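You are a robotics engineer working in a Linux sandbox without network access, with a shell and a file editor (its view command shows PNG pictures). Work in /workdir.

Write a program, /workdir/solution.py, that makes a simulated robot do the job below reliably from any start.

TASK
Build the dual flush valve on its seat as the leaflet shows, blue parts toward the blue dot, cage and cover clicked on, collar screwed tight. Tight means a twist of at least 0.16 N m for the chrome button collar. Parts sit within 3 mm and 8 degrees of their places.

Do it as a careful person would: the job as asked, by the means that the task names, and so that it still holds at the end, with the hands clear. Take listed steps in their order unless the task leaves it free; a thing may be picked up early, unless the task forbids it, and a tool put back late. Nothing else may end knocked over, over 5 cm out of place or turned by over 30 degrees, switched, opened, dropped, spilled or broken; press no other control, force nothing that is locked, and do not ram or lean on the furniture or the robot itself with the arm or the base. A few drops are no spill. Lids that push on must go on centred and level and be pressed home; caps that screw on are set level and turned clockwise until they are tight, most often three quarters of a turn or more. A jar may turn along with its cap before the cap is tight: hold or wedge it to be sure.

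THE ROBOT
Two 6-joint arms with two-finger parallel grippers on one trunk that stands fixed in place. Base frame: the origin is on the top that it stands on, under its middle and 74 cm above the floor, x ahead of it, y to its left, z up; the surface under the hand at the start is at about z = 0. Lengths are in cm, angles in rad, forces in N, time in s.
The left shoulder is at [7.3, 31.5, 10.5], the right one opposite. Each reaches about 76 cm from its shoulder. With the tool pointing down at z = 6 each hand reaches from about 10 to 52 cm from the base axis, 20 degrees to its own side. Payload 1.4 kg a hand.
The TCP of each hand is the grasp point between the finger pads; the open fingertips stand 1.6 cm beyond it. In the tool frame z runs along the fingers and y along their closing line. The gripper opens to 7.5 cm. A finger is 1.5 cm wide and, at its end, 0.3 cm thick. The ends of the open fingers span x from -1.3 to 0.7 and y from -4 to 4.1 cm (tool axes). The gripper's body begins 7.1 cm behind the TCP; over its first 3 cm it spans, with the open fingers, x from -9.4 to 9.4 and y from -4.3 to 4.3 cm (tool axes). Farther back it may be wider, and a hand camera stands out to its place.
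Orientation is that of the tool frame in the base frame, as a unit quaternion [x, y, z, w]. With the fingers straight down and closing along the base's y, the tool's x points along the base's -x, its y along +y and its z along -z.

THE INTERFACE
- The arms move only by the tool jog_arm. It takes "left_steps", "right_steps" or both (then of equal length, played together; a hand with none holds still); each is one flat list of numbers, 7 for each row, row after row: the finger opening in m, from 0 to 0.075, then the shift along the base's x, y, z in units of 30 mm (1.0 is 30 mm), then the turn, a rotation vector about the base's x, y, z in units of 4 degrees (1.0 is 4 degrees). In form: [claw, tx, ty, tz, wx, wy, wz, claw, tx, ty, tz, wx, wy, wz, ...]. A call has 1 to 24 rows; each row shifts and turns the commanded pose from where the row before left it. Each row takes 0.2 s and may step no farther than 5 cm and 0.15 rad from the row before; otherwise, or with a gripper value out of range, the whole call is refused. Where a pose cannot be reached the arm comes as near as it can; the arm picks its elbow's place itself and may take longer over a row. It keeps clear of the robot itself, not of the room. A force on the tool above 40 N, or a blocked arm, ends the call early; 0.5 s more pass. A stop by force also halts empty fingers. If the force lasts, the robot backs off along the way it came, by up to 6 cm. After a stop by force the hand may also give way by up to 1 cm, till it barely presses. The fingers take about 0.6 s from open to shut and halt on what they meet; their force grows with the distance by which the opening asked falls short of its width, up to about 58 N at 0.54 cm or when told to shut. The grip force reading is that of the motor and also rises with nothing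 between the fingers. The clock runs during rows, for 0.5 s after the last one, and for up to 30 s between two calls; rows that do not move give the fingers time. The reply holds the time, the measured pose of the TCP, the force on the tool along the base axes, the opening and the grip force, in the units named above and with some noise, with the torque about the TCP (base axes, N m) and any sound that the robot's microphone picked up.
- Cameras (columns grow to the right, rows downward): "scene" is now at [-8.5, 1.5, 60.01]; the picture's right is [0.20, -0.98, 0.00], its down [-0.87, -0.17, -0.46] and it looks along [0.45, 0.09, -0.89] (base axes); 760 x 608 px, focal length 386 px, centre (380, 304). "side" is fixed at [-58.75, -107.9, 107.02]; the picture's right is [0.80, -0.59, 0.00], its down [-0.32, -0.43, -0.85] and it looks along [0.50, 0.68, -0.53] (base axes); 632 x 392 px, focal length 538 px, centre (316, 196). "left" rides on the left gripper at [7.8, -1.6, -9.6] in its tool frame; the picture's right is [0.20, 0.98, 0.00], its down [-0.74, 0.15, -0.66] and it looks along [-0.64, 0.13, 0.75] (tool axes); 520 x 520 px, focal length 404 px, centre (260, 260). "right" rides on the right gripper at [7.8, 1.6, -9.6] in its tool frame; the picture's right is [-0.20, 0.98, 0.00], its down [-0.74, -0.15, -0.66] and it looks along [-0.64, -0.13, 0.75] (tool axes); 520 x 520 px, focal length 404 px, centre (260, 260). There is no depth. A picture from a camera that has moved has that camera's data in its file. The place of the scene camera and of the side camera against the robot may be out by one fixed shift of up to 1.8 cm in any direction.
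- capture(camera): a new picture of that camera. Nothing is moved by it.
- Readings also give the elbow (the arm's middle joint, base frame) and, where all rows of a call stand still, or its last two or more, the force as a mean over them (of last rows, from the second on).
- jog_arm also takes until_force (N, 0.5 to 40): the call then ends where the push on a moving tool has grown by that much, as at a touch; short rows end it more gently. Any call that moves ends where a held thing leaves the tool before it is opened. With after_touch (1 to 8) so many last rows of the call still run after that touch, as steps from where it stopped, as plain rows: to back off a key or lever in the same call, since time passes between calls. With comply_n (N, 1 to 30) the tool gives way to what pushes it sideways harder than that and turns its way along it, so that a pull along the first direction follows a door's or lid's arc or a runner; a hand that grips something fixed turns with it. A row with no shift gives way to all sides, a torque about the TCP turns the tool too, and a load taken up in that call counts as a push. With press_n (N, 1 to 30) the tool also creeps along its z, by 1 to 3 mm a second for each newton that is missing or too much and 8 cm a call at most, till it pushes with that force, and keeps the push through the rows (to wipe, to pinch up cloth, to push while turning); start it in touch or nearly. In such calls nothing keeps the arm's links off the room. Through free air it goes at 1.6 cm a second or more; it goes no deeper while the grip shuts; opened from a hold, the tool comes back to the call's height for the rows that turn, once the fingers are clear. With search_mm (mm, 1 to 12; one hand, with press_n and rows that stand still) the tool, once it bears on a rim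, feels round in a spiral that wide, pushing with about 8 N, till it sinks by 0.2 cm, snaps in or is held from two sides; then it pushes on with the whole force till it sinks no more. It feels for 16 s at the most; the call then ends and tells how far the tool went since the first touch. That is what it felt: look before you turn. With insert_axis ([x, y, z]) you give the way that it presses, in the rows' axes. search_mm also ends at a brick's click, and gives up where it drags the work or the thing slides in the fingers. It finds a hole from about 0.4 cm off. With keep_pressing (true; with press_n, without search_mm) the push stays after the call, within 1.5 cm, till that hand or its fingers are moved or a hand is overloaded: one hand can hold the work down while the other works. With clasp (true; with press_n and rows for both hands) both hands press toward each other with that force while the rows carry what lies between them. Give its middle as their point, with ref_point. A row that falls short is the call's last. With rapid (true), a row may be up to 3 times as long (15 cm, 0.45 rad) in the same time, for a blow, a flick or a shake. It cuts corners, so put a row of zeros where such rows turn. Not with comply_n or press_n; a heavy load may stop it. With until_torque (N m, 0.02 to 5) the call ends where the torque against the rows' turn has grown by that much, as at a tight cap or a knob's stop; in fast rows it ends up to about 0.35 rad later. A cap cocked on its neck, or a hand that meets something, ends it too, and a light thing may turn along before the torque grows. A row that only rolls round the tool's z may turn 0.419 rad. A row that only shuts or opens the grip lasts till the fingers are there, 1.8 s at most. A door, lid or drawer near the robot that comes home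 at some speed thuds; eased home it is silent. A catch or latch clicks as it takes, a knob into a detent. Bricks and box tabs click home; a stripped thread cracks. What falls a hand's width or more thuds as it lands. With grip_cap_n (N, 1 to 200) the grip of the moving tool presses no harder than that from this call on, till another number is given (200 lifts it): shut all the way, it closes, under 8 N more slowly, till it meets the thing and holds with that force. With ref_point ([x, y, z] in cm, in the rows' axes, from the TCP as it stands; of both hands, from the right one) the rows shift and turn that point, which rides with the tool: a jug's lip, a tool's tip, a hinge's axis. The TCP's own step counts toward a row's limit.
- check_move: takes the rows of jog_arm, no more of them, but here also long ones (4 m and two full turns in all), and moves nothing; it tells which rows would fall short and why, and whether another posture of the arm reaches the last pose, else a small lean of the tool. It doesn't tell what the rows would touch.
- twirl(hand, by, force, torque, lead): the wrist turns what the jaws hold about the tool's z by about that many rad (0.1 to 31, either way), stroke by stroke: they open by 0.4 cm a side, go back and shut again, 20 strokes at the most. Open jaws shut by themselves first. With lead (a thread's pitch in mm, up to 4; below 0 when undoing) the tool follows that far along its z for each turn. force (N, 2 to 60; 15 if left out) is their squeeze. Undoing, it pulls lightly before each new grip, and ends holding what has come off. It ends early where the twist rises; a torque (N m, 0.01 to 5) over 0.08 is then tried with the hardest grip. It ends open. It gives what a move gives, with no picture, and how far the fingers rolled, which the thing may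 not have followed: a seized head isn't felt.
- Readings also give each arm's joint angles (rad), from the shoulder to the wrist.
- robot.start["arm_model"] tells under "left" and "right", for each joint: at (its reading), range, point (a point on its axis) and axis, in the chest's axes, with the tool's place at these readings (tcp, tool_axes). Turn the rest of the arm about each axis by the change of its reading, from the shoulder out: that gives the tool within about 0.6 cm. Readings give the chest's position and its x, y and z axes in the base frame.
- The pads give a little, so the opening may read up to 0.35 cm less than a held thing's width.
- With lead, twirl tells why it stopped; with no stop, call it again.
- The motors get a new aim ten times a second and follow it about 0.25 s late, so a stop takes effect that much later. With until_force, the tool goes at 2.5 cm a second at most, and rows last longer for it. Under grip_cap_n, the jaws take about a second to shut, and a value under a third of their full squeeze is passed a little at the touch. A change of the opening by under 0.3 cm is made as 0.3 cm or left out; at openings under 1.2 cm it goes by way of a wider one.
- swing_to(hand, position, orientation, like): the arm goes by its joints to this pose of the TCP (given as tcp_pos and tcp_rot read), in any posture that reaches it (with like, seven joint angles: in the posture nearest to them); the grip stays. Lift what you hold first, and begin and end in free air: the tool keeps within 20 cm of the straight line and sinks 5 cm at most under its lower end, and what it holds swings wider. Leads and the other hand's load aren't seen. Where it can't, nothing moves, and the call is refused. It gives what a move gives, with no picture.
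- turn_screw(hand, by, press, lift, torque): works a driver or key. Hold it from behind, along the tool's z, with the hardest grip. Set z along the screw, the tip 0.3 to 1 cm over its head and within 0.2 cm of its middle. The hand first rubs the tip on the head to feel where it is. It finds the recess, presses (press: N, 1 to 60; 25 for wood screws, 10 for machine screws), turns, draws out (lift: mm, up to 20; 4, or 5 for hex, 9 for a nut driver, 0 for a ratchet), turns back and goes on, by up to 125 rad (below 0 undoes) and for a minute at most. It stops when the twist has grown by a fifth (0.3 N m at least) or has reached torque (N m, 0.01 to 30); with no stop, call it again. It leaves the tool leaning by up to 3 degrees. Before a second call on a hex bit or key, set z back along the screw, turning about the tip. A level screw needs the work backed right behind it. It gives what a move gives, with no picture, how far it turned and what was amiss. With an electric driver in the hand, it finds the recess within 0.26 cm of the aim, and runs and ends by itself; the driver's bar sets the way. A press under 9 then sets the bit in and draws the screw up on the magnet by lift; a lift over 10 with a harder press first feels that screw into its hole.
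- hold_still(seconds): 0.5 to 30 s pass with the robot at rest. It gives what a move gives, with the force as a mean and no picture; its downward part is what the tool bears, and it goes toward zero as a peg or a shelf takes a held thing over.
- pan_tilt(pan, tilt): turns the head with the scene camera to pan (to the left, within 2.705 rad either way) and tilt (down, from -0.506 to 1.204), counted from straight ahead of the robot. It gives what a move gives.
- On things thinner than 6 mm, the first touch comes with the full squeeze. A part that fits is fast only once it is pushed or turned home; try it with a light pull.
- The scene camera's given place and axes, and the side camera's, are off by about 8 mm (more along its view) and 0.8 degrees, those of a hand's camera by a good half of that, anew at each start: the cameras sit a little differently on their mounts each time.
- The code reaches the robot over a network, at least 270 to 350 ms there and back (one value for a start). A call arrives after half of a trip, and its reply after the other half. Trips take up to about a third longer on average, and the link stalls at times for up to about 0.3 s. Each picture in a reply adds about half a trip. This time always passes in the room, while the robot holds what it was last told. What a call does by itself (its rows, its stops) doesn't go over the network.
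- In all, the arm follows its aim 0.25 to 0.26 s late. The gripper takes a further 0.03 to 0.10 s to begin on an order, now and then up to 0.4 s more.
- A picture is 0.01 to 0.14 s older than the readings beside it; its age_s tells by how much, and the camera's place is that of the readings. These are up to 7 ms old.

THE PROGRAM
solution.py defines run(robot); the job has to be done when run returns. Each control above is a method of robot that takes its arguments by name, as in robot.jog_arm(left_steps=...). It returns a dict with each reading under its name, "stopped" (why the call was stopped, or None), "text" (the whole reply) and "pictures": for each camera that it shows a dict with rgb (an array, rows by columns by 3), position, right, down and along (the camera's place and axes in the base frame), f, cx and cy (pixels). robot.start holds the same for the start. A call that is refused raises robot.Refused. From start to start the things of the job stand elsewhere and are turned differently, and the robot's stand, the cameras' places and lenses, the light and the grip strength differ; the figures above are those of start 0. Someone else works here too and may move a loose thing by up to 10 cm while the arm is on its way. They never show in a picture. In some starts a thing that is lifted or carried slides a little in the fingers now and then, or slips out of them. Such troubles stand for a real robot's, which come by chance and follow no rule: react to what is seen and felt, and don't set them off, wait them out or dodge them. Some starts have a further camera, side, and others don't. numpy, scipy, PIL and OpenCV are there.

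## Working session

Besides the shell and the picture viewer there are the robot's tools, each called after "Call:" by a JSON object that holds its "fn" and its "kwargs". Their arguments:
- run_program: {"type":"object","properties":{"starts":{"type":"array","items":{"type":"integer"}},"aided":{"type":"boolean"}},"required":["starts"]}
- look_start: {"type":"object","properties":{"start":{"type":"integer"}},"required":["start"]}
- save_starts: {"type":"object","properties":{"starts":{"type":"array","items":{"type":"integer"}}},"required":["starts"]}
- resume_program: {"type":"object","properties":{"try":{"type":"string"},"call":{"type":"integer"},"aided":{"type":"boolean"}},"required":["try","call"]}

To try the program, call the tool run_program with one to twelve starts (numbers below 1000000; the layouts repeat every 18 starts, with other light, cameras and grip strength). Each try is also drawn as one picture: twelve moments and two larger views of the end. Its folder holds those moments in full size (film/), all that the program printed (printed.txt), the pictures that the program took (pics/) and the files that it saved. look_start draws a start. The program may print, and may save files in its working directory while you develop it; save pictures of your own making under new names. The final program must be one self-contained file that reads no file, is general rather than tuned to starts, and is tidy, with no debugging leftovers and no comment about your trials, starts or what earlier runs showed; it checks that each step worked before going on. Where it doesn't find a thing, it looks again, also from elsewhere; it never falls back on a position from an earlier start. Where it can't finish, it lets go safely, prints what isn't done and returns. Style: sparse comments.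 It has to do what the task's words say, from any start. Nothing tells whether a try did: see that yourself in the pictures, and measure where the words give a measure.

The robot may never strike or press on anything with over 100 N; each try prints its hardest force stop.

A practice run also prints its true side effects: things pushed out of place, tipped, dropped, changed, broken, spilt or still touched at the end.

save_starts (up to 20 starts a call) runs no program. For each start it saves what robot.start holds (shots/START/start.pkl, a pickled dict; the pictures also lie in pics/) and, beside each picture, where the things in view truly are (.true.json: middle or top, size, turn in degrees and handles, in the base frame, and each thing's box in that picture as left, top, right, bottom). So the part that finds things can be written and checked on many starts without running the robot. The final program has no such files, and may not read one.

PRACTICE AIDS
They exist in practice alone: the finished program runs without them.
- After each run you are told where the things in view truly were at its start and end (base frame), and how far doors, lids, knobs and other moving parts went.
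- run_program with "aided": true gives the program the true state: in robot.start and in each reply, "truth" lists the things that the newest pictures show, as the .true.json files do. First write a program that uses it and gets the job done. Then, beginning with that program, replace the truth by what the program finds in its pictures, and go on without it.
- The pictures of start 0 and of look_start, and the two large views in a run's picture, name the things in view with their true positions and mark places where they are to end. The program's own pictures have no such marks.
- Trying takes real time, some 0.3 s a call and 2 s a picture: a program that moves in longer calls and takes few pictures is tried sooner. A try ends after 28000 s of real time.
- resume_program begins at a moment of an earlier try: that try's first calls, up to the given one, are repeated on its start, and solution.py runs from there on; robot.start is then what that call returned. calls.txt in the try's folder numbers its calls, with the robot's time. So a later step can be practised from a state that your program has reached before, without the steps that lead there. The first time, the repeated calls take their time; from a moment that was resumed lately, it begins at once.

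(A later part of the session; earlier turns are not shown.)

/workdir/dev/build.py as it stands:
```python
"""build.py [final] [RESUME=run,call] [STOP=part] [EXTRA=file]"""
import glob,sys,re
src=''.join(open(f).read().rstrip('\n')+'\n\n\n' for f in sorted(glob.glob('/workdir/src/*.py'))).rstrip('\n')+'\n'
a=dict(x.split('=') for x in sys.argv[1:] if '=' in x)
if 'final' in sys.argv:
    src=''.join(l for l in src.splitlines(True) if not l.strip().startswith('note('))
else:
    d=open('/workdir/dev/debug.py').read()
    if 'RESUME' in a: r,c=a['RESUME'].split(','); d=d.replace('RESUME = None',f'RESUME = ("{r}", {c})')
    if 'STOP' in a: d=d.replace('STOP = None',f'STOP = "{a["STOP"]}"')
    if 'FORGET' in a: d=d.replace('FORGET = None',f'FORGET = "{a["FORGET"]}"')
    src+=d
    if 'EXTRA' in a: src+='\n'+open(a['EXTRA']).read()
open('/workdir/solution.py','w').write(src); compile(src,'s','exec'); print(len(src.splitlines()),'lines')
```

```bash
cd /workdir && ls && wc -l src/*.py solution.py && ls dev | tr '\n' ' ' && ls -d src_* | tail -5
```

```text
dev
pics
runs
shots
solution.py
src
src_046
src_047
src_050
src_052
src_052b
src_053
src_054
src_060
src_063
src_067
src_068
src_069
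src_070
start0
v
   120 src/a_geom.py
   159 src/b_shape.py
   240 src/c_parts.py
   243 src/d_fit.py
   114 src/e_kin.py
   314 src/f_find.py
   233 src/g_arm.py
   150 src/h_world.py
   366 src/i_look.py
   285 src/j_plan.py
   458 src/k_job.py
  2903 solution.py
  5585 total
base0.py bot0.py build.py cal1.pkl calib.py cat.py debug.py e1.py e10.py e11.py e12.py e13.py e14.py e15.py e16.py e17.py e18.py e19.py e2.py e20.py e21.py e22.py e23.py e24.py e25.py e26.py e3.py e4.py e5.py e6.py e7.py e8.py e9.py ex1.py ex2.py ex3.py ex4.py ex5.py ex6.py ex7.py ex8.py ex9.py k0.py lg.sh lib.py lint.py models.py mont.py plot.py replay.py rerun.py show.py sinks.py sub.py sum.sh sv.py t1.py t10.py t11.py t12.py t13.py t14.py t15.py t16.py t17.py t18.py t19.py t2.py t20.py t21.py t22.py t23.py t23b.py t24.py t25.py t26.py t27.py t28.py t29.py t3.py t30.py t31.py t32.py t33.py t34.py t35.py t36.py t37.py t38.py t39.py t4.py t40.py t41.py t42.py t43.py t44.py t45.py t46.py t47.py t48.py t49.py t5.py t50.py t51.py t52.py t53.py t54.py t55.py t56.py t57.py t58.py t59.py t6.py t60.py t61.py t62.py t63.py t64.py t65.py t66.py t67.py t68.py t69.py t6h.py t7.py t70.py t71.py t72.py t73.py t74.py t75.py t76.py t77.py t78.py t79.py t8.py t80.py t81.py t9.py x_drop.py x_flip.py src_063
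src_067
src_068
src_069
src_070
```

```bash
cd /workdir && cat src/k_job.py
```

```text
# ---------------------------------------------------------------- the job

class Job(Planner):
    """upset: the valve needs a look after a mishap at it. threaded: the collar must not be lifted any more."""

    upset = threaded = False

    def pick(self, part):
        """Takes the part; gives the step that says how to go on."""
        middle = shift(*part.shape.middle)
        for attempt in range(4):
            step = self.plan(part) or self.make_room(part)
            arm, part.T = step.arm, step.T
            self.back_off(arm)
            arm.span, arm.opening = step.span, step.opening
            part.failed.append((arm, step.T @ step.G))
            self.go(arm, inverse(arm.side, step.T @ step.G @ shift(z=-LOOK)))
            self.inspect(self.hand_view(arm), part)
            moved = gap(step.T @ middle, part.T @ middle)
            if norm(moved[:3]) < 1.5 and norm(moved[3:]) < 10 * DEG:
                break
            if attempt and norm(moved[:3]) < 1 and abs(moved[5]) < 10 * DEG and norm(moved[3:]) < 25 * DEG:
                # It has only rolled, which the jaws need not follow.
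                level = nudge(step.T @ middle, moved * [1, 1, 0.5, 0, 0, 1]) @ inv(middle)
                step = step._replace(G=inv(part.T) @ level @ step.G)
                break
            part.failed.pop()
        else:
            raise Trouble(f"the {part.name} does not stay in one place")
        arm.reach(part.T @ step.G)
        if part in self.rods and abs(part.T[2, 2]) < 0.3:
            arm.sink(0.7, force=1.5)
        self.grasp(arm, part, step.G)
        self.lift(arm)
        return step

    def grasp(self, arm, part, G, slack=0.25):
        """Shuts the jaws on the part, and backs off if they close to the wrong width."""
        opening = arm.opening
        arm.jaws(0, part.squeeze)
        note("gripped", arm=arm)
        if not max(arm.span - (0.68 if part.name == "washer" else 0.45), 0.2) < arm.width < arm.span + slack:
            empty = arm.width < 0.2
            arm.jaws(opening)
            arm.slide(arm.aimed @ shift(z=-LOOK))
            if empty and not self.other(arm).held:
                part.miss()
            raise Trouble(f"the jaws did not close on the {part.name}")
        part.searches = 0
        arm.held, arm.grip, arm.match = part, inv(arm.T) @ part.T, 1.0
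        arm.grip[1, 3] -= move(arm.grip, move(G, (0, 0, 1.0)))[1]

    def make_room(self, part):
        """For a part that no usual grasp will take: measures it and its neighbours from close by and plans again."""
        view = self.close_view(part.middle())
        if view:
            self.inspect(view, part)
            for thing in self.standing(part, self.leaflet):
                if thing.doubt > 0.2 and norm(thing.middle() - part.middle()) < 14:
                    score, T = track(view, thing.shape, thing.T, self.standing(thing), ON_TABLE, 25)
                    if score > 0.4:
                        thing.T, thing.doubt = T, 0.1
        step = view and (self.plan(part) or self.rescue(part))
        if not step:
            part.miss()
            raise Trouble(f"no grasp brings the {part.name} to its place")
        return step

    def hand_over(self, giver, _=None):
        """Passes the held part to the other hand, which fits it; puts it down elsewhere if that cannot be done."""
        part, taker = giver.held, self.other(giver)
        with suppress(Trouble):
            self.fit_held(giver, [self.hand_view(giver)])
        meeting = self.meeting(giver, part, inv(giver.grip), giver.span)
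        if meeting is None:
            return self.put_away(giver)
        giving, taking, T, goal = meeting
        giver.grip, G = inv(giving) @ T, inv(T) @ taking
        self.park(taker)
        self.go(giver, inverse(giver.side, giving))
        taker.span = float(part.widths(G))
        taker.opening = opening_for(taker.span)
        self.go(taker, inverse(taker.side, taking @ shift(z=-LOOK)), meet=True)
        view = self.hand_view(taker)
        score, part.T = track(view, part.shape, giver.T @ giver.grip, self.standing(), spread(0.8, 5), 40)
        note("inspect", part=part, score=score, T=part.T, view=view, bodies=self.standing(), was=giver.T @ giver.grip)
        if score < 0.2:
            raise Trouble(f"the {part.name} is not to be seen in the other hand")
        taker.reach(part.T @ G)
        self.grasp(taker, part, G, slack=0.9)
        giver.held = None
        giver.jaws(giver.span + 1.0)
        giver.slide(giver.aimed @ shift(z=-LOOK))
        self.park(giver)
        self.fit_part(taker, goal)

    def lift(self, arm, spare=0.0):
        """Raises the held part a little, and far enough to draw it off the valve."""
        part, T = arm.held, arm.T @ arm.grip
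        arm.rise(spare + (max(part.home()[2, 3] + part.clear + HOVER - T[2, 3], 0.5) if part.over_home(T) else 3.0))

    def set_down(self, arm, T):
        part = arm.held
        self.go(arm, inverse(arm.side, shift(z=3) @ T @ inv(arm.grip)))
        with suppress(Trouble):
            self.fit_held(arm, [self.hand_view(arm)])
        arm.slide(shift(z=2.8) @ T @ inv(arm.grip))
        arm.slide(shift(z=1.5) @ T @ inv(arm.grip), 0.5)
        arm.sink(2.6, force=2)
        part.failed = []
        note("set down", arm=arm, miss=gap(T, arm.T @ arm.grip))
        part.T, part.doubt = part.at_rest(arm.T @ arm.grip), 0.2
        arm.jaws(arm.span + 0.9)
        arm.held = None
        arm.slide(arm.aimed @ shift(z=-1))
        arm.opening = opening_for(arm.span)
        arm.slide(arm.aimed @ shift(z=1 - LOOK))

    def line_up(self, arm, watchers, home, height, within, approach=0.6 * UP):
        """Holds the part over its home at about this height; gives the true height and the way down."""
        part = arm.held
        for attempt in range(6):
            local = self.sight_held(arm, watchers)
            goal = (part.spun_like(home, part.T) if part.turns == 0 else home) @ shift(z=height)
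            note("hover", part=part, off=gap(goal, part.T))
            near = abs(part.T[2, 3] - goal[2, 3]) < 0.5
            if attempt and near and part.misses_by(part.T, goal) < within * (1.2 + 0.15 * attempt + 2 * (attempt > 3)):
                return move(inv(home), part.T[:3, 3])[2], -(local @ home)[:3, 2]
            if not arm.settle(local @ goal, within, approach):
                approach = approach + 0.45 * unit(approach * [1, 1, 0])
        raise Trouble(f"the {part.name} cannot be lined up")

    def screw(self, arm, down):
        """Turns the collar clockwise, stroke by stroke, in a grip that slips before the cage can be levered off."""
        part, first = arm.held, arm.T
        axis, wide = pose(turn_onto(UP, -down), (first @ arm.grip)[:3, 3]), arm.span + 1.4

        def joints(angle, turned):
            return inverse(arm.side, axis @ pose(rz(angle)) @ shift(z=-PITCH * turned / (2 * PI)) @ inv(axis) @ first)

        def swing_back(angle):
            arm.jaws(wide)
            arm.swing(list(joints(np.linspace(at, angle, 4)[1:], turned)))
            return angle

        arm.jaws(wide)
        arm.held, self.threaded = None, True
        self.park(self.other(arm))
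        angles = np.arange(-90, 91, 3) * DEG
        q = joints(angles, 5 * PI)
        blocked = angles[(margin(q) < 0.08) | (self.room(arm, q, wide, [part], other=True) < 0.15)]
        low = blocked[blocked < 0].max(initial=-PI / 2) + 3 * DEG
        high = blocked[blocked > 0].min(initial=PI / 2) - 3 * DEG
        at, turned, twists = 0.0, 0.0, []
        while len(twists) < 5:
            if turned > 10 * PI or high - low < 15 * DEG:
                raise Trouble("the collar does not turn tight")
            at = swing_back(high)
            arm.jaws(0, 10)
            while at > low + DEG and len(twists) < 5:
                arm.squeeze = 14 if twists else 10
                by = np.arange(1.5 * DEG, min(at - low + DEG, (7 if twists else 25) * DEG), 1.5 * DEG)
                arm.follow(joints(at - by, turned + by), force=3)
                at, turned = at - by[-1], turned + by[-1]
                twists = twists + [arm.torque[2]] if np.mean(twists[-2:] + [arm.torque[2]]) > 0.17 else []
                note("turn", arm=arm, turned=round(turned / DEG), miss=gap(arm.aimed, arm.T))
            arm.target = arm.q
            arm.press(0)
        swing_back(0.0)

    def click(self, arm, needed):
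        """Presses ever harder till this many catches are shut."""
        for force in (8, 14, 20, 26, 32, 37, 42):
            if self.robot.clicks < needed and may_press(arm.side, arm.target, force):
                arm.press(force)
                note("pressed", arm=arm, force=force, miss=gap(arm.aimed, arm.T))

    def insert(self, arm, goal, watchers):
        """Lowers the held part into its place till the fingers must let go; gives the height left and the way down."""
        part = arm.held
        home, hover, approach = part.base.T @ goal, part.entry + HOVER, 0.6 * UP
        if part.beside():
            # A lone button leans over its twin's place, so the twin comes in aslant and nudges it upright.
            hover, approach = part.entry + 0.35, home[:3, :3] @ (0.9, 0, 1.35)
            self.line_up(arm, watchers, pose(p=approach) @ home, hover, 0.2)
        elif part.clear > part.entry and not part.twin:
            height, down = self.line_up(arm, watchers, home, part.clear + HOVER, 0.15)
            arm.sink(height - hover - 0.4, down)
        for _ in range(3):
            height, down = self.line_up(arm, watchers, home, hover, 0.06, approach)
            release = self.release_height(arm, part.spun_like(home, part.T))
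            seated = 0.75 if part.name == "collar" else 0.5
            enough = 1.1 if part.twin else max(release + 0.2, part.entry - GUIDED, seated)
            height -= arm.sink(height - release + 0.4 * (release == 0 or part.beside()), down)
            askew = 0.0
            if height > enough:
                arm.sink(1.0, down, force=5, search_mm=3)
            if height > enough or part.beside():
                local = self.sight_held(arm, watchers, SLIPS[:1])
                height = max(move(inv(home), part.T[:3, 3])[2], 0)
                askew = part.misses_by(part.T, part.spun_like(home, part.T) @ shift(z=height))
            note("sunk", arm=arm, height=round(float(height), 2), release=float(release), askew=round(askew, 2))
            if height < enough and askew < 0.6:
                if part.beside():
                    # A finger now bears on the twin, and would twist it in opening.
                    arm.slide(local @ home @ shift(z=min(height + 0.1, 1.05)) @ inv(arm.grip), 0.1)
                    note("eased", arm=arm, miss=gap(arm.aimed, arm.T))
                return height, down
            arm.press(0)
            arm.rise(max(hover + approach[2] - height, 1.0))
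        raise Trouble(f"the {part.name} does not go into its place")

    def fit_part(self, arm, goal):
        part = arm.held
        home = part.base.T @ goal
        heights = np.r_[part.clear + HOVER + np.array([1.5, 0.8, 0]), part.clear / 2, 0]
        sweep = inverse(arm.side, home @ shift(z=heights) @ inv(arm.grip))
        sweep = sweep[(margin(sweep) > 0.08) | (np.arange(5) > 1)]
        self.upset = True
        self.go(arm, sweep[0])
        watchers = self.watch(arm, move(home, UP * (part.entry + part.clear) / 2.5), sweep)
        height, down = self.insert(arm, goal, watchers)
        part.T, part.doubt = home, 0.0
        if part.push:
            arm.held = None
            self.click(arm, self.catches() + 1)
        arm.press(0)
        if part.name == "collar":
            self.screw(arm, down)
            watchers = []
        self.let_go(arm)
        self.back_off(arm, max(part.entry + HOVER, 2.5) - height)
        self.verify([arm] + watchers, part)
        if part.beside():
            self.verify([arm] + watchers, part.twin)
        self.upset = False

    def let_go(self, arm):
        """Opens the jaws as wide as there is room for, so that they drag nothing along as they rise."""
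        openings = np.minimum(arm.span + np.array([0.7, 1.1, 1.5, 2.0]), 7.5)
        rising = inverse(arm.side, shift(z=[0, 0.7, 1.5, 2.5]) @ arm.T)
        rooms = np.array([self.room(arm, rising, opening).min() for opening in openings])
        arm.jaws(openings[np.minimum.accumulate(rooms) >= min(rooms[0] - 0.02, 0.25)].max())
        arm.held = None

    def catches(self):
        return sum(part.fitted and part.push > 0 for part in self.parts)

    def tap(self, arm, part, local):
        """Pushes the high side of a part that has stuck on its way down with the shut fingertips."""
        top = move(local @ part.T, part.shape.points[part.shape.points[:, 2] > part.shape.points[:, 2].max() - 0.02])
        high, lookout = top[top[:, 2].argmax()], arm.aimed
        spot = high + (top.mean(0) - high) * min(0.5 / norm(top.mean(0) - high), 1)
        tool = pose(lookout[:3, :3], spot) @ shift(-0.2, 0, -1.6)
        above = shift(z=max(lookout[2, 3] - tool[2, 3], 2.0)) @ tool
        if self.room(arm, inverse(arm.side, np.array([above, tool])), 0.0, [part], other=True).min() > -0.1:
            arm.slide(shift(z=above[2, 3] - lookout[2, 3]) @ lookout)
            arm.jaws(0, 20)
            arm.slide(above, 0.7, free=True)
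            arm.run_in(shift(z=0.6) @ tool, 0.6 * UP)
            arm.sink(2.8, force=4)
            note("tapped", arm=arm, miss=gap(tool, arm.T))
            arm.press(0)
            arm.rise(above[2, 3] - arm.T[2, 3])
            arm.jaws(opening_for(arm.span))
            arm.slide(lookout, free=True)

    def verify(self, arms, part):
        """Looks whether a part that was let go sits in its place, and taps it home if it has stuck."""
        part.fitted = False
        for attempt in range(3):
            seen, local = self.sight_placed(arms, part)
            if part.push and self.robot.clicks > self.catches() and (seen < 0.25 or part.off_home() > 1):
                part.T = part.spun_like(part.home(), part.T)
            elif seen < 0.25:
                part.lose(part.home()[:3, 3], fell=True)
                raise Trouble(f"the {part.name} is not on the valve")
            if part.off_home() < (0.45 if part.name == "washer" and attempt < 2 else 1):
                return part.accept()
            if attempt == 2 or part.firm:
                break
            self.tap(arms[0], part, local)
        raise Trouble(f"the {part.name} does not sit right")

    def review(self, part):
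        """After a mishap at the valve: looks whether the part lies on it and the unfastened parts are in place."""
        arms = self.surround(move(self.seat.T, UP * max(0.6 * part.home()[2, 3], 3)))
        if part.T is None or part.over_home(part.T):
            score, T = self.sight_stray(arms, part)
            if score > 0.36:
                part.T, part.doubt = part.spun_like(T, part.home()), 0.1
                if part.off_home() < 0.8 and part.name != "collar":
                    part.accept()
            elif part.T is not None:
                part.lose(part.middle(), fell=True)
        if part.T is not None and part.over_home(part.T) and part.firm:
            return
        for other in [p for p in self.parts if p.fitted and p is not part][::-1]:
            if other.firm:
                break
            if not any(p.fitted and p.base is other for p in self.parts):
                other.fitted = False
                if self.sight_placed(arms, other)[0] < 0.25:
                    other.lose(other.home()[:3, 3], fell=True)
                    return self.review(other)
                if other.off_home() < 1.3:
                    other.accept()

    def take_hold(self, part, push=0):
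        """Shuts a hand on a part that is on the valve, fit to push it this hard; gives the arm."""
        G = grasps(part)[0]
        costs, spins = self.fit_costs(part, G, push)
        a, g = np.unravel_index(costs.argmin(), costs.shape)
        arm, tool = self.arms[a], part.home() @ spins[a, g] @ G[g]
        self.back_off(arm)
        arm.span, arm.opening = part.across, part.across + 1.3
        self.go(arm, inverse(arm.side, shift(z=4) @ tool))
        view = self.valve_views([arm], part)[0][0]
        tool = arm.T @ arm.mount @ inv(view.T) @ tool
        arm.slide(tool, 0.5, free=True)
        arm.jaws(0, 10 + push)
        arm.target, arm.grip = arm.q, inv(G[g])
        return arm

    def click_again(self):
        """Takes the valve by its topmost firm part, stands it upright if it leans, and presses it down."""
        part = [p for p in self.parts if p.fitted and p.firm][-1]
        arm = self.take_hold(part, push=38)
        upright = part.spun_like(part.home(), arm.T @ arm.grip) @ inv(arm.grip)
        if norm(gap(arm.T, upright)[:2]) > 0.4:
            arm.slide(upright, 0.2)
        self.click(arm, self.catches())
        arm.press(0)
        self.let_go(arm)
        self.back_off(arm, 3)

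    def tighten_again(self, collar):
        collar.T = collar.home()
        arm = self.take_hold(collar)
        arm.held = collar
        self.screw(arm, -UP)
        self.let_go(arm)
        self.back_off(arm, 2.5)
        self.verify([arm], collar)

    def put_away(self, arm):
        """Sets the held part down on the table: at rest if the grip allows it, else as low as it will go."""
        part = arm.held
        poses = self.stops(part)[0]
        costs, _ = self.table_costs(arm, part, poses, inv(arm.grip)[None], False)
        for k in np.argsort(costs[:, 0])[:30]:
            cost, spin = self.table_costs(arm, part, poses[k:k + 1], inv(arm.grip)[None], True)
            if cost[0, 0] < np.inf:
                return self.set_down(arm, poses[k] @ spin[0, 0])
        heading, tilt = combinations(np.arange(0, 360, 20) * DEG, np.arange(-30, 46, 15) * DEG)
        tools = tool_pose(poses[::len(poses) // 14 + 1, None, :3, 3] * [1, 1, 0], heading, tilt).reshape(-1, 4, 4)
        tools[:, 2, 3] = np.maximum(-move(tools @ arm.grip, part.shape.points)[..., 2].min(1), 2.2)
        q = inverse(arm.side, np.array([tools, shift(z=3) @ tools, tools @ shift(z=-LOOK)]))
        costs = strain(q).max(0) + move(tools @ arm.grip, part.shape.middle)[:, 2]
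        costs[self.room(arm, q[0], opening_for(arm.span)) < 0.2] = np.inf
        if costs.min() == np.inf:
            raise Trouble(f"no place to set the {part.name} down")
        self.set_down(arm, tools[costs.argmin()] @ arm.grip)
        part.lose(part.middle(), fell=True)

    def free_hands(self):
        """Backs both hands away from whatever they touch and empties them."""
        for arm in self.arms:
            for _ in range(3):
                try:
                    if arm.held and arm.held.guided(arm.T @ arm.grip):
                        arm.held.T, arm.held = arm.T @ arm.grip, None
                    if arm.held:
                        self.lift(arm, spare=2.5)
                        self.put_away(arm)
                    else:
                        arm.jaws(arm.opening or arm.width + 0.7)
                        self.back_off(arm)
                    break
                except MISHAPS as mishap:
                    print(f"While freeing the {arm.name} hand: {mishap}")
                    note("trouble", what=mishap)

    def persist(self, step, what, tries=8):
        """Repeats a step till it reports that it is done, starting afresh after each mishap."""
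        for _ in range(4 * tries):
            try:
                if step():
                    return
            except MISHAPS as mishap:
                print(f"Trying again: {mishap}")
                note("trouble", what=mishap)
                self.free_hands()
                tries -= 1
                if not tries:
                    break
        raise Trouble(f"gave up on {what}")

    def advance(self, last):
        """Takes the first unfitted part one step nearer to its place; tells whether all up to last are fitted."""
        due = self.parts[:self.parts.index(last) + 1]
        part = next((p for p in due if not p.fitted), last)
        if any(arm.held for arm in self.arms):
            raise Trouble("a hand is not free")
        if part.fitted:
            pass
        elif part.name == "collar" and self.threaded:
            self.tighten_again(part)
        elif self.upset:
            self.review(part)
            self.upset = False
        elif part.T is None:
            part.searches += 1
            near = self.seat.T[:3, 3] if part.last_seen is None else part.last_seen
            # Now and then all loose things are sought anew, in case this part was taken for one of them.
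            sought = [part] if part.searches % 3 else [thing for thing in self.loose if not thing.fitted]
            self.search(sought, near, looks=6 if part.searches == 1 else 40, patience=6 * part.searches)
            if part.T is None:
                part.lose(part.last_seen, fell=True)
                self.upset = True
                raise Trouble(f"the {part.name} was not found")
        else:
            step = self.pick(part)
            getattr(self, step.then)(step.arm, step.goal)
        for _ in range(2):
            if part.fitted and self.robot.clicks < self.catches():
                self.click_again()
        if part.fitted and part.push and self.robot.clicks < self.catches():
            raise Trouble(f"the {part.name} does not click on")
        return all(p.fitted for p in due)

    def withdraw(self):
        """Lowers and lets go of whatever is still held, and takes both hands away."""
        for arm in self.arms:
            if arm.held:
                arm.sink(30, force=2)
                arm.jaws(arm.span + 0.9)
                arm.held = None
                self.back_off(arm, 3)
        for arm in self.arms:
            self.park(arm)
        return True


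def run(robot):
    job = Job(robot)
    try:
        job.persist(job.survey, "the survey of the table", 3)
        for part in job.parts:
            note("begin", job=job, part=part)
            job.persist(lambda: job.advance(part), f"the {part.name}")
        print("The valve is built" + (", but a catch may be open." if job.robot.clicks < job.catches() else "."))
    except Trouble as trouble:
        print(f"Stopped: {trouble}. Not fitted: {', '.join(p.name for p in job.parts if not p.fitted) or 'nothing'}.")
    try:
        job.persist(job.withdraw, "parking the arms", 3)
    except Trouble as trouble:
        print(f"Stopped: {trouble}.")
```

```bash
cd /workdir && python3 dev/build.py final && python3 dev/lint.py; wc -l solution.py; grep -n "note(\|pickle\|open(\|import" solution.py; awk 'length>120' solution.py | head; grep -n "#" solution.py | head -80
```

```text
2667 lines
long lines Counter()
['# log(R/G), log(G/B) and log brightness of each material in a picture balanced on the table', 'GUIDED = 1.2  # this far into its fit, a part finds its way by itself', "# The joints' friction, as half their dead band in rad, and their stiffness in N m / rad.", '# Poses that hide most of the part score well too easily, so the amount of edge borne out counts for more.', '# It has only rolled, which the jaws need not follow.', "# A lone button leans over its twin's place, so the twin comes in aslant and nudges it upright.", '# A finger now bears on the twin, and would twist it in opening.', '# Now and then all loose things are sought anew, in case this part was taken for one of them.']
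['print(f"While freeing the {arm.name} hand: {mishap}")', 'print(f"Trying again: {mishap}")', 'print("The valve is built" + (", but a catch may be open." if job.robot.clicks < job.catches() else "."))', 'print(f"Stopped: {trouble}. Not fitted: {\', \'.join(p.name for p in job.parts if not p.fitted) or \'nothing\'}.")', 'print(f"Stopped: {trouble}.")']
2667 solution.py
2:from collections import namedtuple
3:from contextlib import suppress
4:from copy import copy
5:from functools import lru_cache
7:import cv2
8:import numpy as np
9:from scipy.optimize import least_squares
10:from scipy.spatial import ConvexHull
18:# ---------------------------------------------------------------- geometry
121:# ---------------------------------------------------------------- solid models
124:# log(R/G), log(G/B) and log brightness of each material in a picture balanced on the table
280:# ---------------------------------------------------------------- the parts
282:GUIDED = 1.2  # this far into its fit, a part finds its way by itself
521:# ---------------------------------------------------------------- fitting models to pictures
764:# ---------------------------------------------------------------- kinematics
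878:# ---------------------------------------------------------------- finding things
1194:# ---------------------------------------------------------------- moving an arm
1196:# The joints' friction, as half their dead band in rad, and their stiffness in N m / rad.
1426:# ---------------------------------------------------------------- keeping clear
1578:# ---------------------------------------------------------------- looking
1886:        # Poses that hide most of the part score well too easily, so the amount of edge borne out counts for more.
1938:# ---------------------------------------------------------------- planning grasps
2222:# ---------------------------------------------------------------- the job
2244:                # It has only rolled, which the jaws need not follow.
2398:            # A lone button leans over its twin's place, so the twin comes in aslant and nudges it upright.
2419:                    # A finger now bears on the twin, and would twist it in opening.
2625:            # Now and then all loose things are sought anew, in case this part was taken for one of them.
```

Call:
{"fn": "run_program", "kwargs": {"starts": [144,145,146,147,148,149,150,151,152,153,154,155]}}

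```text
start 144: the program ran to its end; ended at 1340 s after 511 calls; force stops 0; side effects: none; picture: runs/071_start144/film.png
truly, at the start (base frame, cm): red valve washer middle [21.2, 47.9, 0.5], turned -165.0 degrees; grey lift tube middle [39.7, 27.7, 3.9], turned 123.0 degrees; blue float middle [15.9, 6.0, 2.1], turned -40.0 degrees; green float middle [14.7, 19.5, 1.3], turned 11.0 degrees; blue dotted button middle [20.5, 39.5, 1.1], turned 121.0 degrees; green push rod middle [22.3, -8.8, 2.5], turned -90.0 degrees; green dotted button middle [31.3, -0.9, 1.1], turned 161.0 degrees; valve cage middle [47.7, -20.1, 3.1], turned -129.0 degrees; grey valve cover middle [38.1, 49.5, 1.2], turned -151.0 degrees; chrome button collar middle [3.4, 10.0, 1.7], turned 144.0 degrees
truly, at the end (base frame, cm): red valve washer middle [28.3, 16.8, 2.9], turned 123.0 degrees; grey lift tube middle [28.3, 16.7, 6.7], turned 88.0 degrees; blue float middle [28.3, 21.8, 7.5], turned -52.0 degrees; green float middle [28.3, 11.7, 6.7], turned -56.0 degrees; blue dotted button middle [28.3, 17.9, 15.8], turned 86.0 degrees; green dotted button middle [28.3, 15.8, 15.8], turned -92.0 degrees; valve cage middle [28.3, 16.8, 7.6], turned -90.0 degrees; grey valve cover middle [28.3, 16.8, 12.4], turned 90.0 degrees; chrome button collar middle [28.3, 16.8, 13.8], turned -109.0 degrees
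The valve is built.

start 145: the program ran to its end; ended at 1356 s after 533 calls; force stops 0; side effects: none; picture: runs/071_start145/film.png
truly, at the start (base frame, cm): red valve washer middle [45.7, 23.4, 0.5], turned -30.0 degrees; grey lift tube middle [42.9, -26.7, 3.9], turned -148.0 degrees; blue float middle [30.4, 11.9, 2.1], turned -68.0 degrees; green float middle [16.8, -14.5, 1.3], turned -180.0 degrees; blue dotted button middle [31.3, 26.8, 1.1], turned 15.0 degrees; green dotted button middle [37.3, -44.9, 1.1], turned 162.0 degrees; valve cage middle [18.5, -47.2, 3.1], turned -4.0 degrees; grey valve cover middle [22.4, -2.0, 1.2], turned -92.0 degrees; chrome button collar middle [27.2, -22.2, 1.7], turned 109.0 degrees; valve leaflet middle [63.3, -16.0, 13.3], turned -92.0 degrees
truly, at the end (base frame, cm): red valve washer middle [33.2, -8.2, 2.9], turned -85.0 degrees; grey lift tube middle [33.2, -8.3, 6.7], turned -119.0 degrees; blue float middle [33.3, -3.1, 7.5], turned -34.0 degrees; green float middle [33.3, -13.2, 6.7], turned -179.0 degrees; blue dotted button middle [33.3, -7.0, 15.8], turned 91.0 degrees; green dotted button middle [33.3, -9.1, 15.8], turned -89.0 degrees; valve cage middle [33.3, -8.2, 7.6], turned -90.0 degrees; grey valve cover middle [33.3, -8.2, 12.4], turned -90.0 degrees; chrome button collar middle [33.3, -8.2, 13.8], turned 139.0 degrees
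The valve is built.

start 146: the program ran to its end; ended at 1649 s after 660 calls; force stops 0; side effects: none; picture: runs/071_start146/film.png
truly, at the start (base frame, cm): red valve washer middle [21.7, -11.9, 0.5], turned -60.0 degrees; grey lift tube middle [40.4, 26.6, 3.9], turned 131.0 degrees; blue float middle [34.4, 18.3, 2.1], turned -161.0 degrees; green float middle [47.6, -25.3, 1.3], turned -23.0 degrees; blue dotted button middle [25.2, 11.6, 1.1], turned 111.0 degrees; green dotted button middle [47.7, -9.5, 1.1], turned -178.0 degrees; valve cage middle [20.4, -43.2, 3.1], turned 108.0 degrees; grey valve cover middle [44.8, 13.5, 1.2], turned 109.0 degrees; chrome button collar middle [36.2, -19.9, 1.7], turned 6.0 degrees; valve leaflet middle [61.8, -4.5, 13.3], turned -91.0 degrees
truly, at the end (base frame, cm): red valve washer middle [33.3, -3.3, 2.9], turned -61.0 degrees; grey lift tube middle [33.3, -3.2, 6.7], turned 87.0 degrees; blue float middle [33.3, 1.8, 7.5], turned 137.0 degrees; green float middle [33.4, -8.2, 6.7], turned 55.0 degrees; blue dotted button middle [33.3, -2.1, 15.8], turned 89.0 degrees; green dotted button middle [33.2, -4.1, 15.8], turned -91.0 degrees; valve cage middle [33.3, -3.2, 7.6], turned -90.0 degrees; grey valve cover middle [33.3, -3.2, 12.4], turned 90.0 degrees; chrome button collar middle [33.3, -3.2, 13.8], turned 49.0 degrees
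The valve is built, but a catch may be open.

start 147: the program ran to its end; ended at 1357 s after 542 calls; force stops 0; side effects: none; picture: runs/071_start147/film.png
truly, at the start (base frame, cm): red valve washer middle [13.4, 19.7, 0.5], turned -130.0 degrees; grey lift tube middle [25.7, 31.4, 3.9], turned 112.0 degrees; blue float middle [20.4, 1.0, 2.1], turned -127.0 degrees; green float middle [47.5, -8.8, 1.3], turned -42.0 degrees; blue push rod middle [27.3, -29.6, 2.5], turned -90.0 degrees; blue dotted button middle [24.8, 9.3, 1.1], turned 151.0 degrees; green push rod middle [27.3, -33.8, 2.5], turned -90.0 degrees; green dotted button middle [20.8, -15.8, 1.1], turned -101.0 degrees; valve cage middle [42.5, -26.6, 3.1], turned -13.0 degrees; grey valve cover middle [41.0, 22.2, 1.2], turned -38.0 degrees; chrome button collar middle [50.4, -42.7, 1.7], turned -139.0 degrees; valve leaflet middle [63.0, -6.9, 13.3], turned -90.0 degrees
truly, at the end (base frame, cm): red valve washer middle [33.2, -8.2, 2.9], turned -173.0 degrees; grey lift tube middle [33.2, -8.2, 6.7], turned 36.0 degrees; blue float middle [33.3, -3.2, 7.5], turned -113.0 degrees; green float middle [33.3, -13.2, 6.7], turned 4.0 degrees; blue dotted button middle [33.2, -7.3, 15.8], turned 90.0 degrees; green dotted button middle [33.3, -9.3, 15.8], turned -90.0 degrees; valve cage middle [33.3, -8.2, 7.6], turned -90.0 degrees; grey valve cover middle [33.3, -8.2, 12.4], turned -90.0 degrees; chrome button collar middle [33.3, -8.2, 13.8], turned -82.0 degrees
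Trying again: the cage is not where it was seen
The valve is built.

start 148: the program ran to its end; ended at 1738 s after 684 calls; force stops 0; side effects: none; picture: runs/071_start148/film.png
truly, at the start (base frame, cm): red valve washer middle [39.4, 15.2, 0.5], turned 16.0 degrees; grey lift tube middle [29.4, 29.9, 3.9], turned -75.0 degrees; blue float middle [36.9, 40.2, 2.1], turned 165.0 degrees; green float middle [37.9, -1.2, 1.3], turned -19.0 degrees; blue push rod middle [22.3, -14.6, 2.5], turned -90.0 degrees; blue dotted button middle [12.0, 20.7, 1.1], turned 13.0 degrees; green push rod middle [22.3, -18.8, 2.5], turned -90.0 degrees; green dotted button middle [14.7, -9.5, 1.1], turned 165.0 degrees; valve cage middle [33.3, -11.9, 3.1], turned -107.0 degrees; grey valve cover middle [9.9, 11.2, 1.2], turned -170.0 degrees; chrome button collar middle [28.6, -31.1, 1.7], turned 123.0 degrees; valve leaflet middle [56.7, -2.0, 13.3], turned -87.0 degrees
truly, at the end (base frame, cm): red valve washer middle [28.3, 6.8, 2.9], turned 62.0 degrees; grey lift tube middle [28.3, 6.7, 6.7], turned -146.0 degrees; blue float middle [28.3, 11.8, 7.5], turned 62.0 degrees; green float middle [28.3, 1.8, 6.7], turned -95.0 degrees; blue push rod middle [28.3, 7.8, 14.0], turned -62.0 degrees; blue dotted button middle [28.3, 7.8, 15.8], turned 88.0 degrees; green push rod middle [28.3, 5.8, 14.0], turned -34.0 degrees; green dotted button middle [28.3, 5.8, 15.8], turned -92.0 degrees; valve cage middle [28.3, 6.8, 7.6], turned -90.0 degrees; grey valve cover middle [28.3, 6.8, 12.4], turned -90.0 degrees; chrome button collar middle [28.3, 6.8, 13.8], turned -134.0 degrees
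Trying again: the jaws did not close on the blue push rod
Trying again: the left arm stopped short (the blue button slipped out)
Trying again: the blue button does not go into its place
The valve is built.

start 149: the program ran to its end; ended at 1597 s after 612 calls; force stops 0; side effects: none; picture: runs/071_start149/film.png
truly, at the start (base frame, cm): red valve washer middle [29.5, -8.3, 0.5], turned -32.0 degrees; grey lift tube middle [13.0, 3.7, 3.9], turned 140.0 degrees; blue float middle [40.3, 3.4, 2.1], turned 32.0 degrees; green float middle [4.9, 15.2, 1.3], turned 127.0 degrees; blue dotted button middle [42.7, 19.6, 1.1], turned 2.0 degrees; green dotted button middle [37.2, -2.9, 1.1], turned 23.0 degrees; valve cage middle [34.4, -25.9, 3.1], turned 137.0 degrees; grey valve cover middle [29.2, 44.0, 1.2], turned -106.0 degrees; chrome button collar middle [9.1, -14.8, 1.7], turned 143.0 degrees; valve leaflet middle [57.0, 7.7, 13.3], turned -84.0 degrees
truly, at the end (base frame, cm): red valve washer middle [28.3, 6.8, 2.9], turned -11.0 degrees; grey lift tube middle [28.3, 6.8, 6.7], turned 166.0 degrees; blue float middle [28.3, 11.8, 7.5], turned 74.0 degrees; green float middle [28.3, 1.7, 6.7], turned 122.0 degrees; blue dotted button middle [28.2, 7.7, 15.8], turned 91.0 degrees; green dotted button middle [28.3, 5.6, 15.8], turned -89.0 degrees; valve cage middle [28.3, 6.8, 7.6], turned -90.0 degrees; grey valve cover middle [28.3, 6.8, 12.4], turned 91.0 degrees; chrome button collar middle [28.3, 6.8, 13.8], turned 175.0 degrees
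Trying again: the jaws did not close on the blue float
Trying again: the jaws did not close on the green push rod
The valve is built.

start 150: the program ran to its end; ended at 1417 s after 563 calls; force stops 0; side effects: none; picture: runs/071_start150/film.png
truly, at the start (base frame, cm): red valve washer middle [29.0, 48.7, 0.5], turned 17.0 degrees; grey lift tube middle [16.5, 39.5, 3.9], turned 96.0 degrees; blue float middle [16.4, 18.9, 2.1], turned -40.0 degrees; green float middle [15.0, 13.1, 1.3], turned 179.0 degrees; blue push rod middle [27.3, 0.4, 2.5], turned -90.0 degrees; blue dotted button middle [27.1, 42.1, 1.1], turned -93.0 degrees; green push rod middle [27.3, -3.8, 2.5], turned -90.0 degrees; green dotted button middle [10.8, 2.0, 1.1], turned 45.0 degrees; valve cage middle [15.8, -9.4, 3.1], turned 9.0 degrees; grey valve cover middle [48.0, 48.5, 1.2], turned -54.0 degrees; chrome button collar middle [41.8, -0.8, 1.7], turned 97.0 degrees
truly, at the end (base frame, cm): red valve washer middle [33.3, 21.7, 2.9], turned -33.0 degrees; grey lift tube middle [33.4, 21.7, 6.7], turned -3.0 degrees; blue float middle [33.3, 26.8, 7.5], turned 36.0 degrees; green float middle [33.3, 16.8, 6.7], turned 149.0 degrees; blue push rod middle [33.3, 22.8, 14.0], turned -46.0 degrees; blue dotted button middle [33.3, 22.9, 15.8], turned 89.0 degrees; green push rod middle [33.3, 20.9, 14.0], turned -14.0 degrees; green dotted button middle [33.2, 20.9, 15.8], turned -92.0 degrees; valve cage middle [33.3, 21.8, 7.6], turned -90.0 degrees; grey valve cover middle [33.3, 21.8, 12.4], turned -89.0 degrees; chrome button collar middle [33.3, 21.8, 13.8], turned 128.0 degrees; grey nozzle strip middle [24.8, -85.9, 0.8], turned -90.0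 degrees
The valve is built.

start 151: the program ran to its end; ended at 1460 s after 586 calls; force stops 0; side effects: none; picture: runs/071_start151/film.png
truly, at the start (base frame, cm): red valve washer middle [24.5, 34.1, 0.5], turned 163.0 degrees; grey lift tube middle [34.7, -13.6, 3.9], turned 76.0 degrees; blue float middle [25.7, 25.2, 2.1], turned -71.0 degrees; green float middle [26.3, 15.7, 1.3], turned 54.0 degrees; blue dotted button middle [14.6, 5.7, 1.1], turned -5.0 degrees; green dotted button middle [17.0, -15.7, 1.1], turned 88.0 degrees; valve cage middle [14.9, -5.0, 3.1], turned -78.0 degrees; grey valve cover middle [47.1, 30.4, 1.2], turned 129.0 degrees; chrome button collar middle [48.5, -31.5, 1.7], turned -122.0 degrees; valve leaflet middle [59.7, -0.4, 13.3], turned -95.0 degrees
truly, at the end (base frame, cm): red valve washer middle [33.3, 1.8, 2.9], turned 102.0 degrees; grey lift tube middle [33.3, 1.8, 6.7], turned 90.0 degrees; blue float middle [33.3, 6.8, 7.5], turned -148.0 degrees; green float middle [33.2, -3.2, 6.7], turned 21.0 degrees; blue dotted button middle [33.3, 2.9, 15.8], turned 90.0 degrees; green dotted button middle [33.4, 0.8, 15.8], turned -90.0 degrees; valve cage middle [33.3, 1.8, 7.6], turned -90.0 degrees; grey valve cover middle [33.3, 1.8, 12.4], turned 90.0 degrees; chrome button collar middle [33.3, 1.8, 13.8], turned -92.0 degrees
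Trying again: the green button is not on the valve
The valve is built.

start 152: the program ran to its end; ended at 1507 s after 588 calls; force stops 0; side effects: none; picture: runs/071_start152/film.png
truly, at the start (base frame, cm): red valve washer middle [20.6, 13.1, 0.5], turned -35.0 degrees; grey lift tube middle [39.8, 38.2, 3.9], turned -156.0 degrees; blue float middle [13.0, 49.7, 2.1], turned 101.0 degrees; green float middle [22.6, 3.4, 1.3], turned -87.0 degrees; blue push rod middle [27.3, -9.6, 2.5], turned -90.0 degrees; blue dotted button middle [37.8, 46.9, 1.1], turned -41.0 degrees; green push rod middle [27.3, -13.8, 2.5], turned -90.0 degrees; green dotted button middle [52.3, -16.3, 1.1], turned 88.0 degrees; valve cage middle [34.3, -10.7, 3.1], turned -104.0 degrees; grey valve cover middle [21.1, 32.2, 1.2], turned 14.0 degrees; chrome button collar middle [36.8, -25.2, 1.7], turned 139.0 degrees; valve leaflet middle [54.7, 10.2, 13.3], turned -85.0 degrees
truly, at the end (base frame, cm): red valve washer middle [33.3, 11.8, 2.9], turned -17.0 degrees; grey lift tube middle [33.3, 11.8, 6.7], turned 159.0 degrees; blue float middle [33.4, 16.8, 7.5], turned 80.0 degrees; green float middle [33.3, 6.7, 6.7], turned -100.0 degrees; blue dotted button middle [33.3, 12.8, 15.8], turned 90.0 degrees; green dotted button middle [33.3, 10.7, 15.8], turned -88.0 degrees; valve cage middle [33.3, 11.8, 7.6], turned -90.0 degrees; grey valve cover middle [33.3, 11.8, 12.4], turned -90.0 degrees; chrome button collar middle [33.3, 11.8, 13.8], turned -177.0 degrees
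Trying again: the jaws did not close on the blue float
The valve is built.

start 153: the program ran to its end; ended at 1536 s after 588 calls; force stops 0; side effects: none; picture: runs/071_start153/film.png
truly, at the start (base frame, cm): red valve washer middle [16.5, 1.4, 0.5], turned -171.0 degrees; grey lift tube middle [21.6, 9.3, 3.9], turned -5.0 degrees; blue float middle [11.0, 17.1, 2.1], turned -142.0 degrees; green float middle [20.2, -37.9, 1.3], turned -73.0 degrees; blue dotted button middle [41.7, 15.5, 1.1], turned 85.0 degrees; green push rod middle [27.3, -33.8, 2.5], turned -90.0 degrees; green dotted button middle [48.5, -17.0, 1.1], turned 171.0 degrees; valve cage middle [43.3, -31.4, 3.1], turned 3.0 degrees; grey valve cover middle [43.7, 22.0, 1.2], turned 175.0 degrees; chrome button collar middle [16.3, -13.2, 1.7], turned 44.0 degrees; valve leaflet middle [63.2, -5.0, 13.3], turned -86.0 degrees
truly, at the end (base frame, cm): red valve washer middle [33.3, -8.2, 2.9], turned 164.0 degrees; grey lift tube middle [33.3, -8.2, 6.7], turned -23.0 degrees; blue float middle [33.3, -3.2, 7.5], turned 153.0 degrees; green float middle [33.3, -13.2, 6.7], turned 80.0 degrees; blue dotted button middle [33.3, -7.2, 15.8], turned 89.0 degrees; green dotted button middle [33.3, -9.2, 15.8], turned -90.0 degrees; valve cage middle [33.3, -8.2, 7.6], turned -90.0 degrees; grey valve cover middle [33.3, -8.2, 12.4], turned 90.0 degrees; chrome button collar middle [33.3, -8.2, 13.8], turned -17.0 degrees
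The valve is built.

start 154: the program ran to its end; ended at 1285 s after 497 calls; force stops 0; side effects: none; picture: runs/071_start154/film.png
truly, at the start (base frame, cm): red valve washer middle [25.2, 13.3, 0.5], turned 123.0 degrees; grey lift tube middle [14.2, 15.2, 3.9], turned 76.0 degrees; blue float middle [21.3, 23.2, 2.1], turned -125.0 degrees; green float middle [30.2, -32.0, 1.3], turned -85.0 degrees; blue push rod middle [27.3, -19.6, 2.5], turned -90.0 degrees; blue dotted button middle [43.8, 16.3, 1.1], turned -6.0 degrees; green push rod middle [27.3, -23.8, 2.5], turned -90.0 degrees; green dotted button middle [38.1, -20.4, 1.1], turned -8.0 degrees; valve cage middle [13.7, -4.0, 3.1], turned -136.0 degrees; grey valve cover middle [38.7, 35.2, 1.2], turned 153.0 degrees; chrome button collar middle [30.0, -12.3, 1.7], turned -173.0 degrees; valve leaflet middle [59.1, -5.3, 13.3], turned -93.0 degrees
truly, at the end (base frame, cm): red valve washer middle [33.3, 1.8, 2.9], turned 113.0 degrees; grey lift tube middle [33.3, 1.9, 6.7], turned 66.0 degrees; blue float middle [33.3, 6.7, 7.5], turned 148.0 degrees; green float middle [33.3, -3.2, 6.7], turned 6.0 degrees; blue dotted button middle [33.3, 2.9, 15.8], turned 90.0 degrees; green dotted button middle [33.2, 0.7, 15.8], turned -94.0 degrees; valve cage middle [33.3, 1.8, 7.6], turned -90.0 degrees; grey valve cover middle [33.3, 1.8, 12.4], turned 90.0 degrees; chrome button collar middle [33.3, 1.8, 13.8], turned 172.0 degrees
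The valve is built.

start 155: the program ran to its end; ended at 1711 s after 650 calls; force stops 0; side effects: none; picture: runs/071_start155/film.png
truly, at the start (base frame, cm): red valve washer middle [17.1, -21.6, 0.5], turned 47.0 degrees; grey lift tube middle [39.5, -2.9, 3.9], turned -136.0 degrees; blue float middle [41.7, 5.8, 2.1], turned 84.0 degrees; green float middle [36.7, -61.5, 1.3], turned -98.0 degrees; blue push rod middle [27.3, -49.6, 2.5], turned -90.0 degrees; blue dotted button middle [22.8, -11.5, 1.1], turned 138.0 degrees; green push rod middle [27.3, -53.8, 2.5], turned -90.0 degrees; green dotted button middle [43.0, -55.6, 1.1], turned 78.0 degrees; valve cage middle [13.0, -47.5, 3.1], turned -44.0 degrees; grey valve cover middle [12.5, -3.4, 1.2], turned 61.0 degrees; chrome button collar middle [37.1, -42.0, 1.7], turned -17.0 degrees; red scrap tray middle [31.8, 66.5, 1.4], turned -90.0 degrees
truly, at the end (base frame, cm): red valve washer middle [33.3, -28.2, 2.9], turned 44.0 degrees; grey lift tube middle [33.3, -28.2, 6.7], turned -166.0 degrees; blue float middle [33.3, -23.2, 7.5], turned 113.0 degrees; green float middle [33.3, -33.2, 6.7], turned -128.0 degrees; blue dotted button middle [33.3, -27.2, 15.8], turned 90.0 degrees; green dotted button middle [33.4, -29.3, 15.8], turned -92.0 degrees; valve cage middle [33.3, -28.2, 7.6], turned -90.0 degrees; grey valve cover middle [33.3, -28.2, 12.4], turned -90.0 degrees; chrome button collar middle [33.3, -28.2, 13.8], turned -2.0 degrees
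Trying again: the cage was not found
Trying again: the right arm stopped short (the cage slipped out)
The valve is built.
```

```bash
cd /workdir && ls runs/071_start146 && cat runs/071_start146/printed.txt | head -20; head -c 1500 runs/071_start146/calls.txt; echo; grep -n -i "click\|sound\|heard" runs/071_start146/calls.txt | head; grep -n "clicks" src/*.py
```

```text
calls.txt
film
film.png
pics
printed.txt
solution.py
The valve is built, but a catch may be open.
1 5.8 s jog_arm
2 11.3 s jog_arm
3 12.9 s pan_tilt
4 13.3 s capture
5 15.7 s jog_arm
6 21.4 s jog_arm
7 26.1 s jog_arm
8 26.4 s capture
9 30.5 s jog_arm
10 30.9 s capture
11 34.0 s jog_arm
12 34.4 s capture
13 40.4 s jog_arm
14 41.5 s jog_arm
15 41.9 s capture
16 47.8 s jog_arm
17 50.3 s jog_arm
18 50.7 s capture
19 60.0 s jog_arm
20 63.2 s jog_arm
21 64.5 s jog_arm
22 70.2 s jog_arm
23 74.6 s jog_arm
24 75.0 s capture
25 78.9 s jog_arm
26 79.2 s capture
27 84.9 s jog_arm
28 85.3 s capture
29 88.2 s jog_arm
30 88.6 s capture
31 92.7 s jog_arm
32 93.1 s capture
33 102.3 s jog_arm
34 105.1 s jog_arm
35 128.4 s jog_arm
36 129.8 s pan_tilt
37 130.2 s capture
38 132.2 s pan_tilt
39 132.6 s capture
40 141.5 s pan_tilt
41 141.9 s capture
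42 147.0 s pan_tilt
43 147.4 s capture
44 151.4 s pan_tilt
45 157.5 s jog_arm
46 160.2 s jog_arm
47 160.6 s capture
48 162.6 s jog_arm
49 164.7 s jog_arm
50 166.9 s jog_arm
51 170.1 s jog_arm
52 172.5 s jog_arm
53 175.3 s jog_arm
54 181.1 s jog_arm
55 185.0 s jog_arm
56 185.4 s capture
57 185.9 s capture
58 188.6 s jog_arm
59 190.7 s jog_arm
60 192.7 s jog_arm
61 194.8 s jog_arm
62 196.9 s jog_arm
63 199.1 s jog_arm
64 201.2 s jog_arm
65 201.7 s capture
66 202.3 s capture
67 204.8 s jog_arm
68 207.0 s jog_arm
69 209.0 s jog_arm
70 211.1 s jog_arm
71 213.2 s jog_arm
72 215.3 s jog_arm
73 215.7 s capture
74 216.3 s capture
75 218.3 s jog_arm
76 219.6 s jog_arm
77 221.1 s jog_arm
78 222.6 s jog_arm
79 224.6 s jog_arm
80 225.0 s capture
81 225.6 s captu
src/g_arm.py:24:        self.robot, self.start, self.clicks = robot, robot.start, 0
src/g_arm.py:33:            self.clicks += heard.count("snap") - heard.count("pop")
src/k_job.py:174:            if self.robot.clicks < needed and may_press(arm.side, arm.target, force):
src/k_job.py:273:            if part.push and self.robot.clicks > self.catches() and (seen < 0.25 or part.off_home() > 1):
src/k_job.py:426:            if part.fitted and self.robot.clicks < self.catches():
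src/k_job.py:428:        if part.fitted and part.push and self.robot.clicks < self.catches():
src/k_job.py:452:        print("The valve is built" + (", but a catch may be open." if job.robot.clicks < job.catches() else "."))
```

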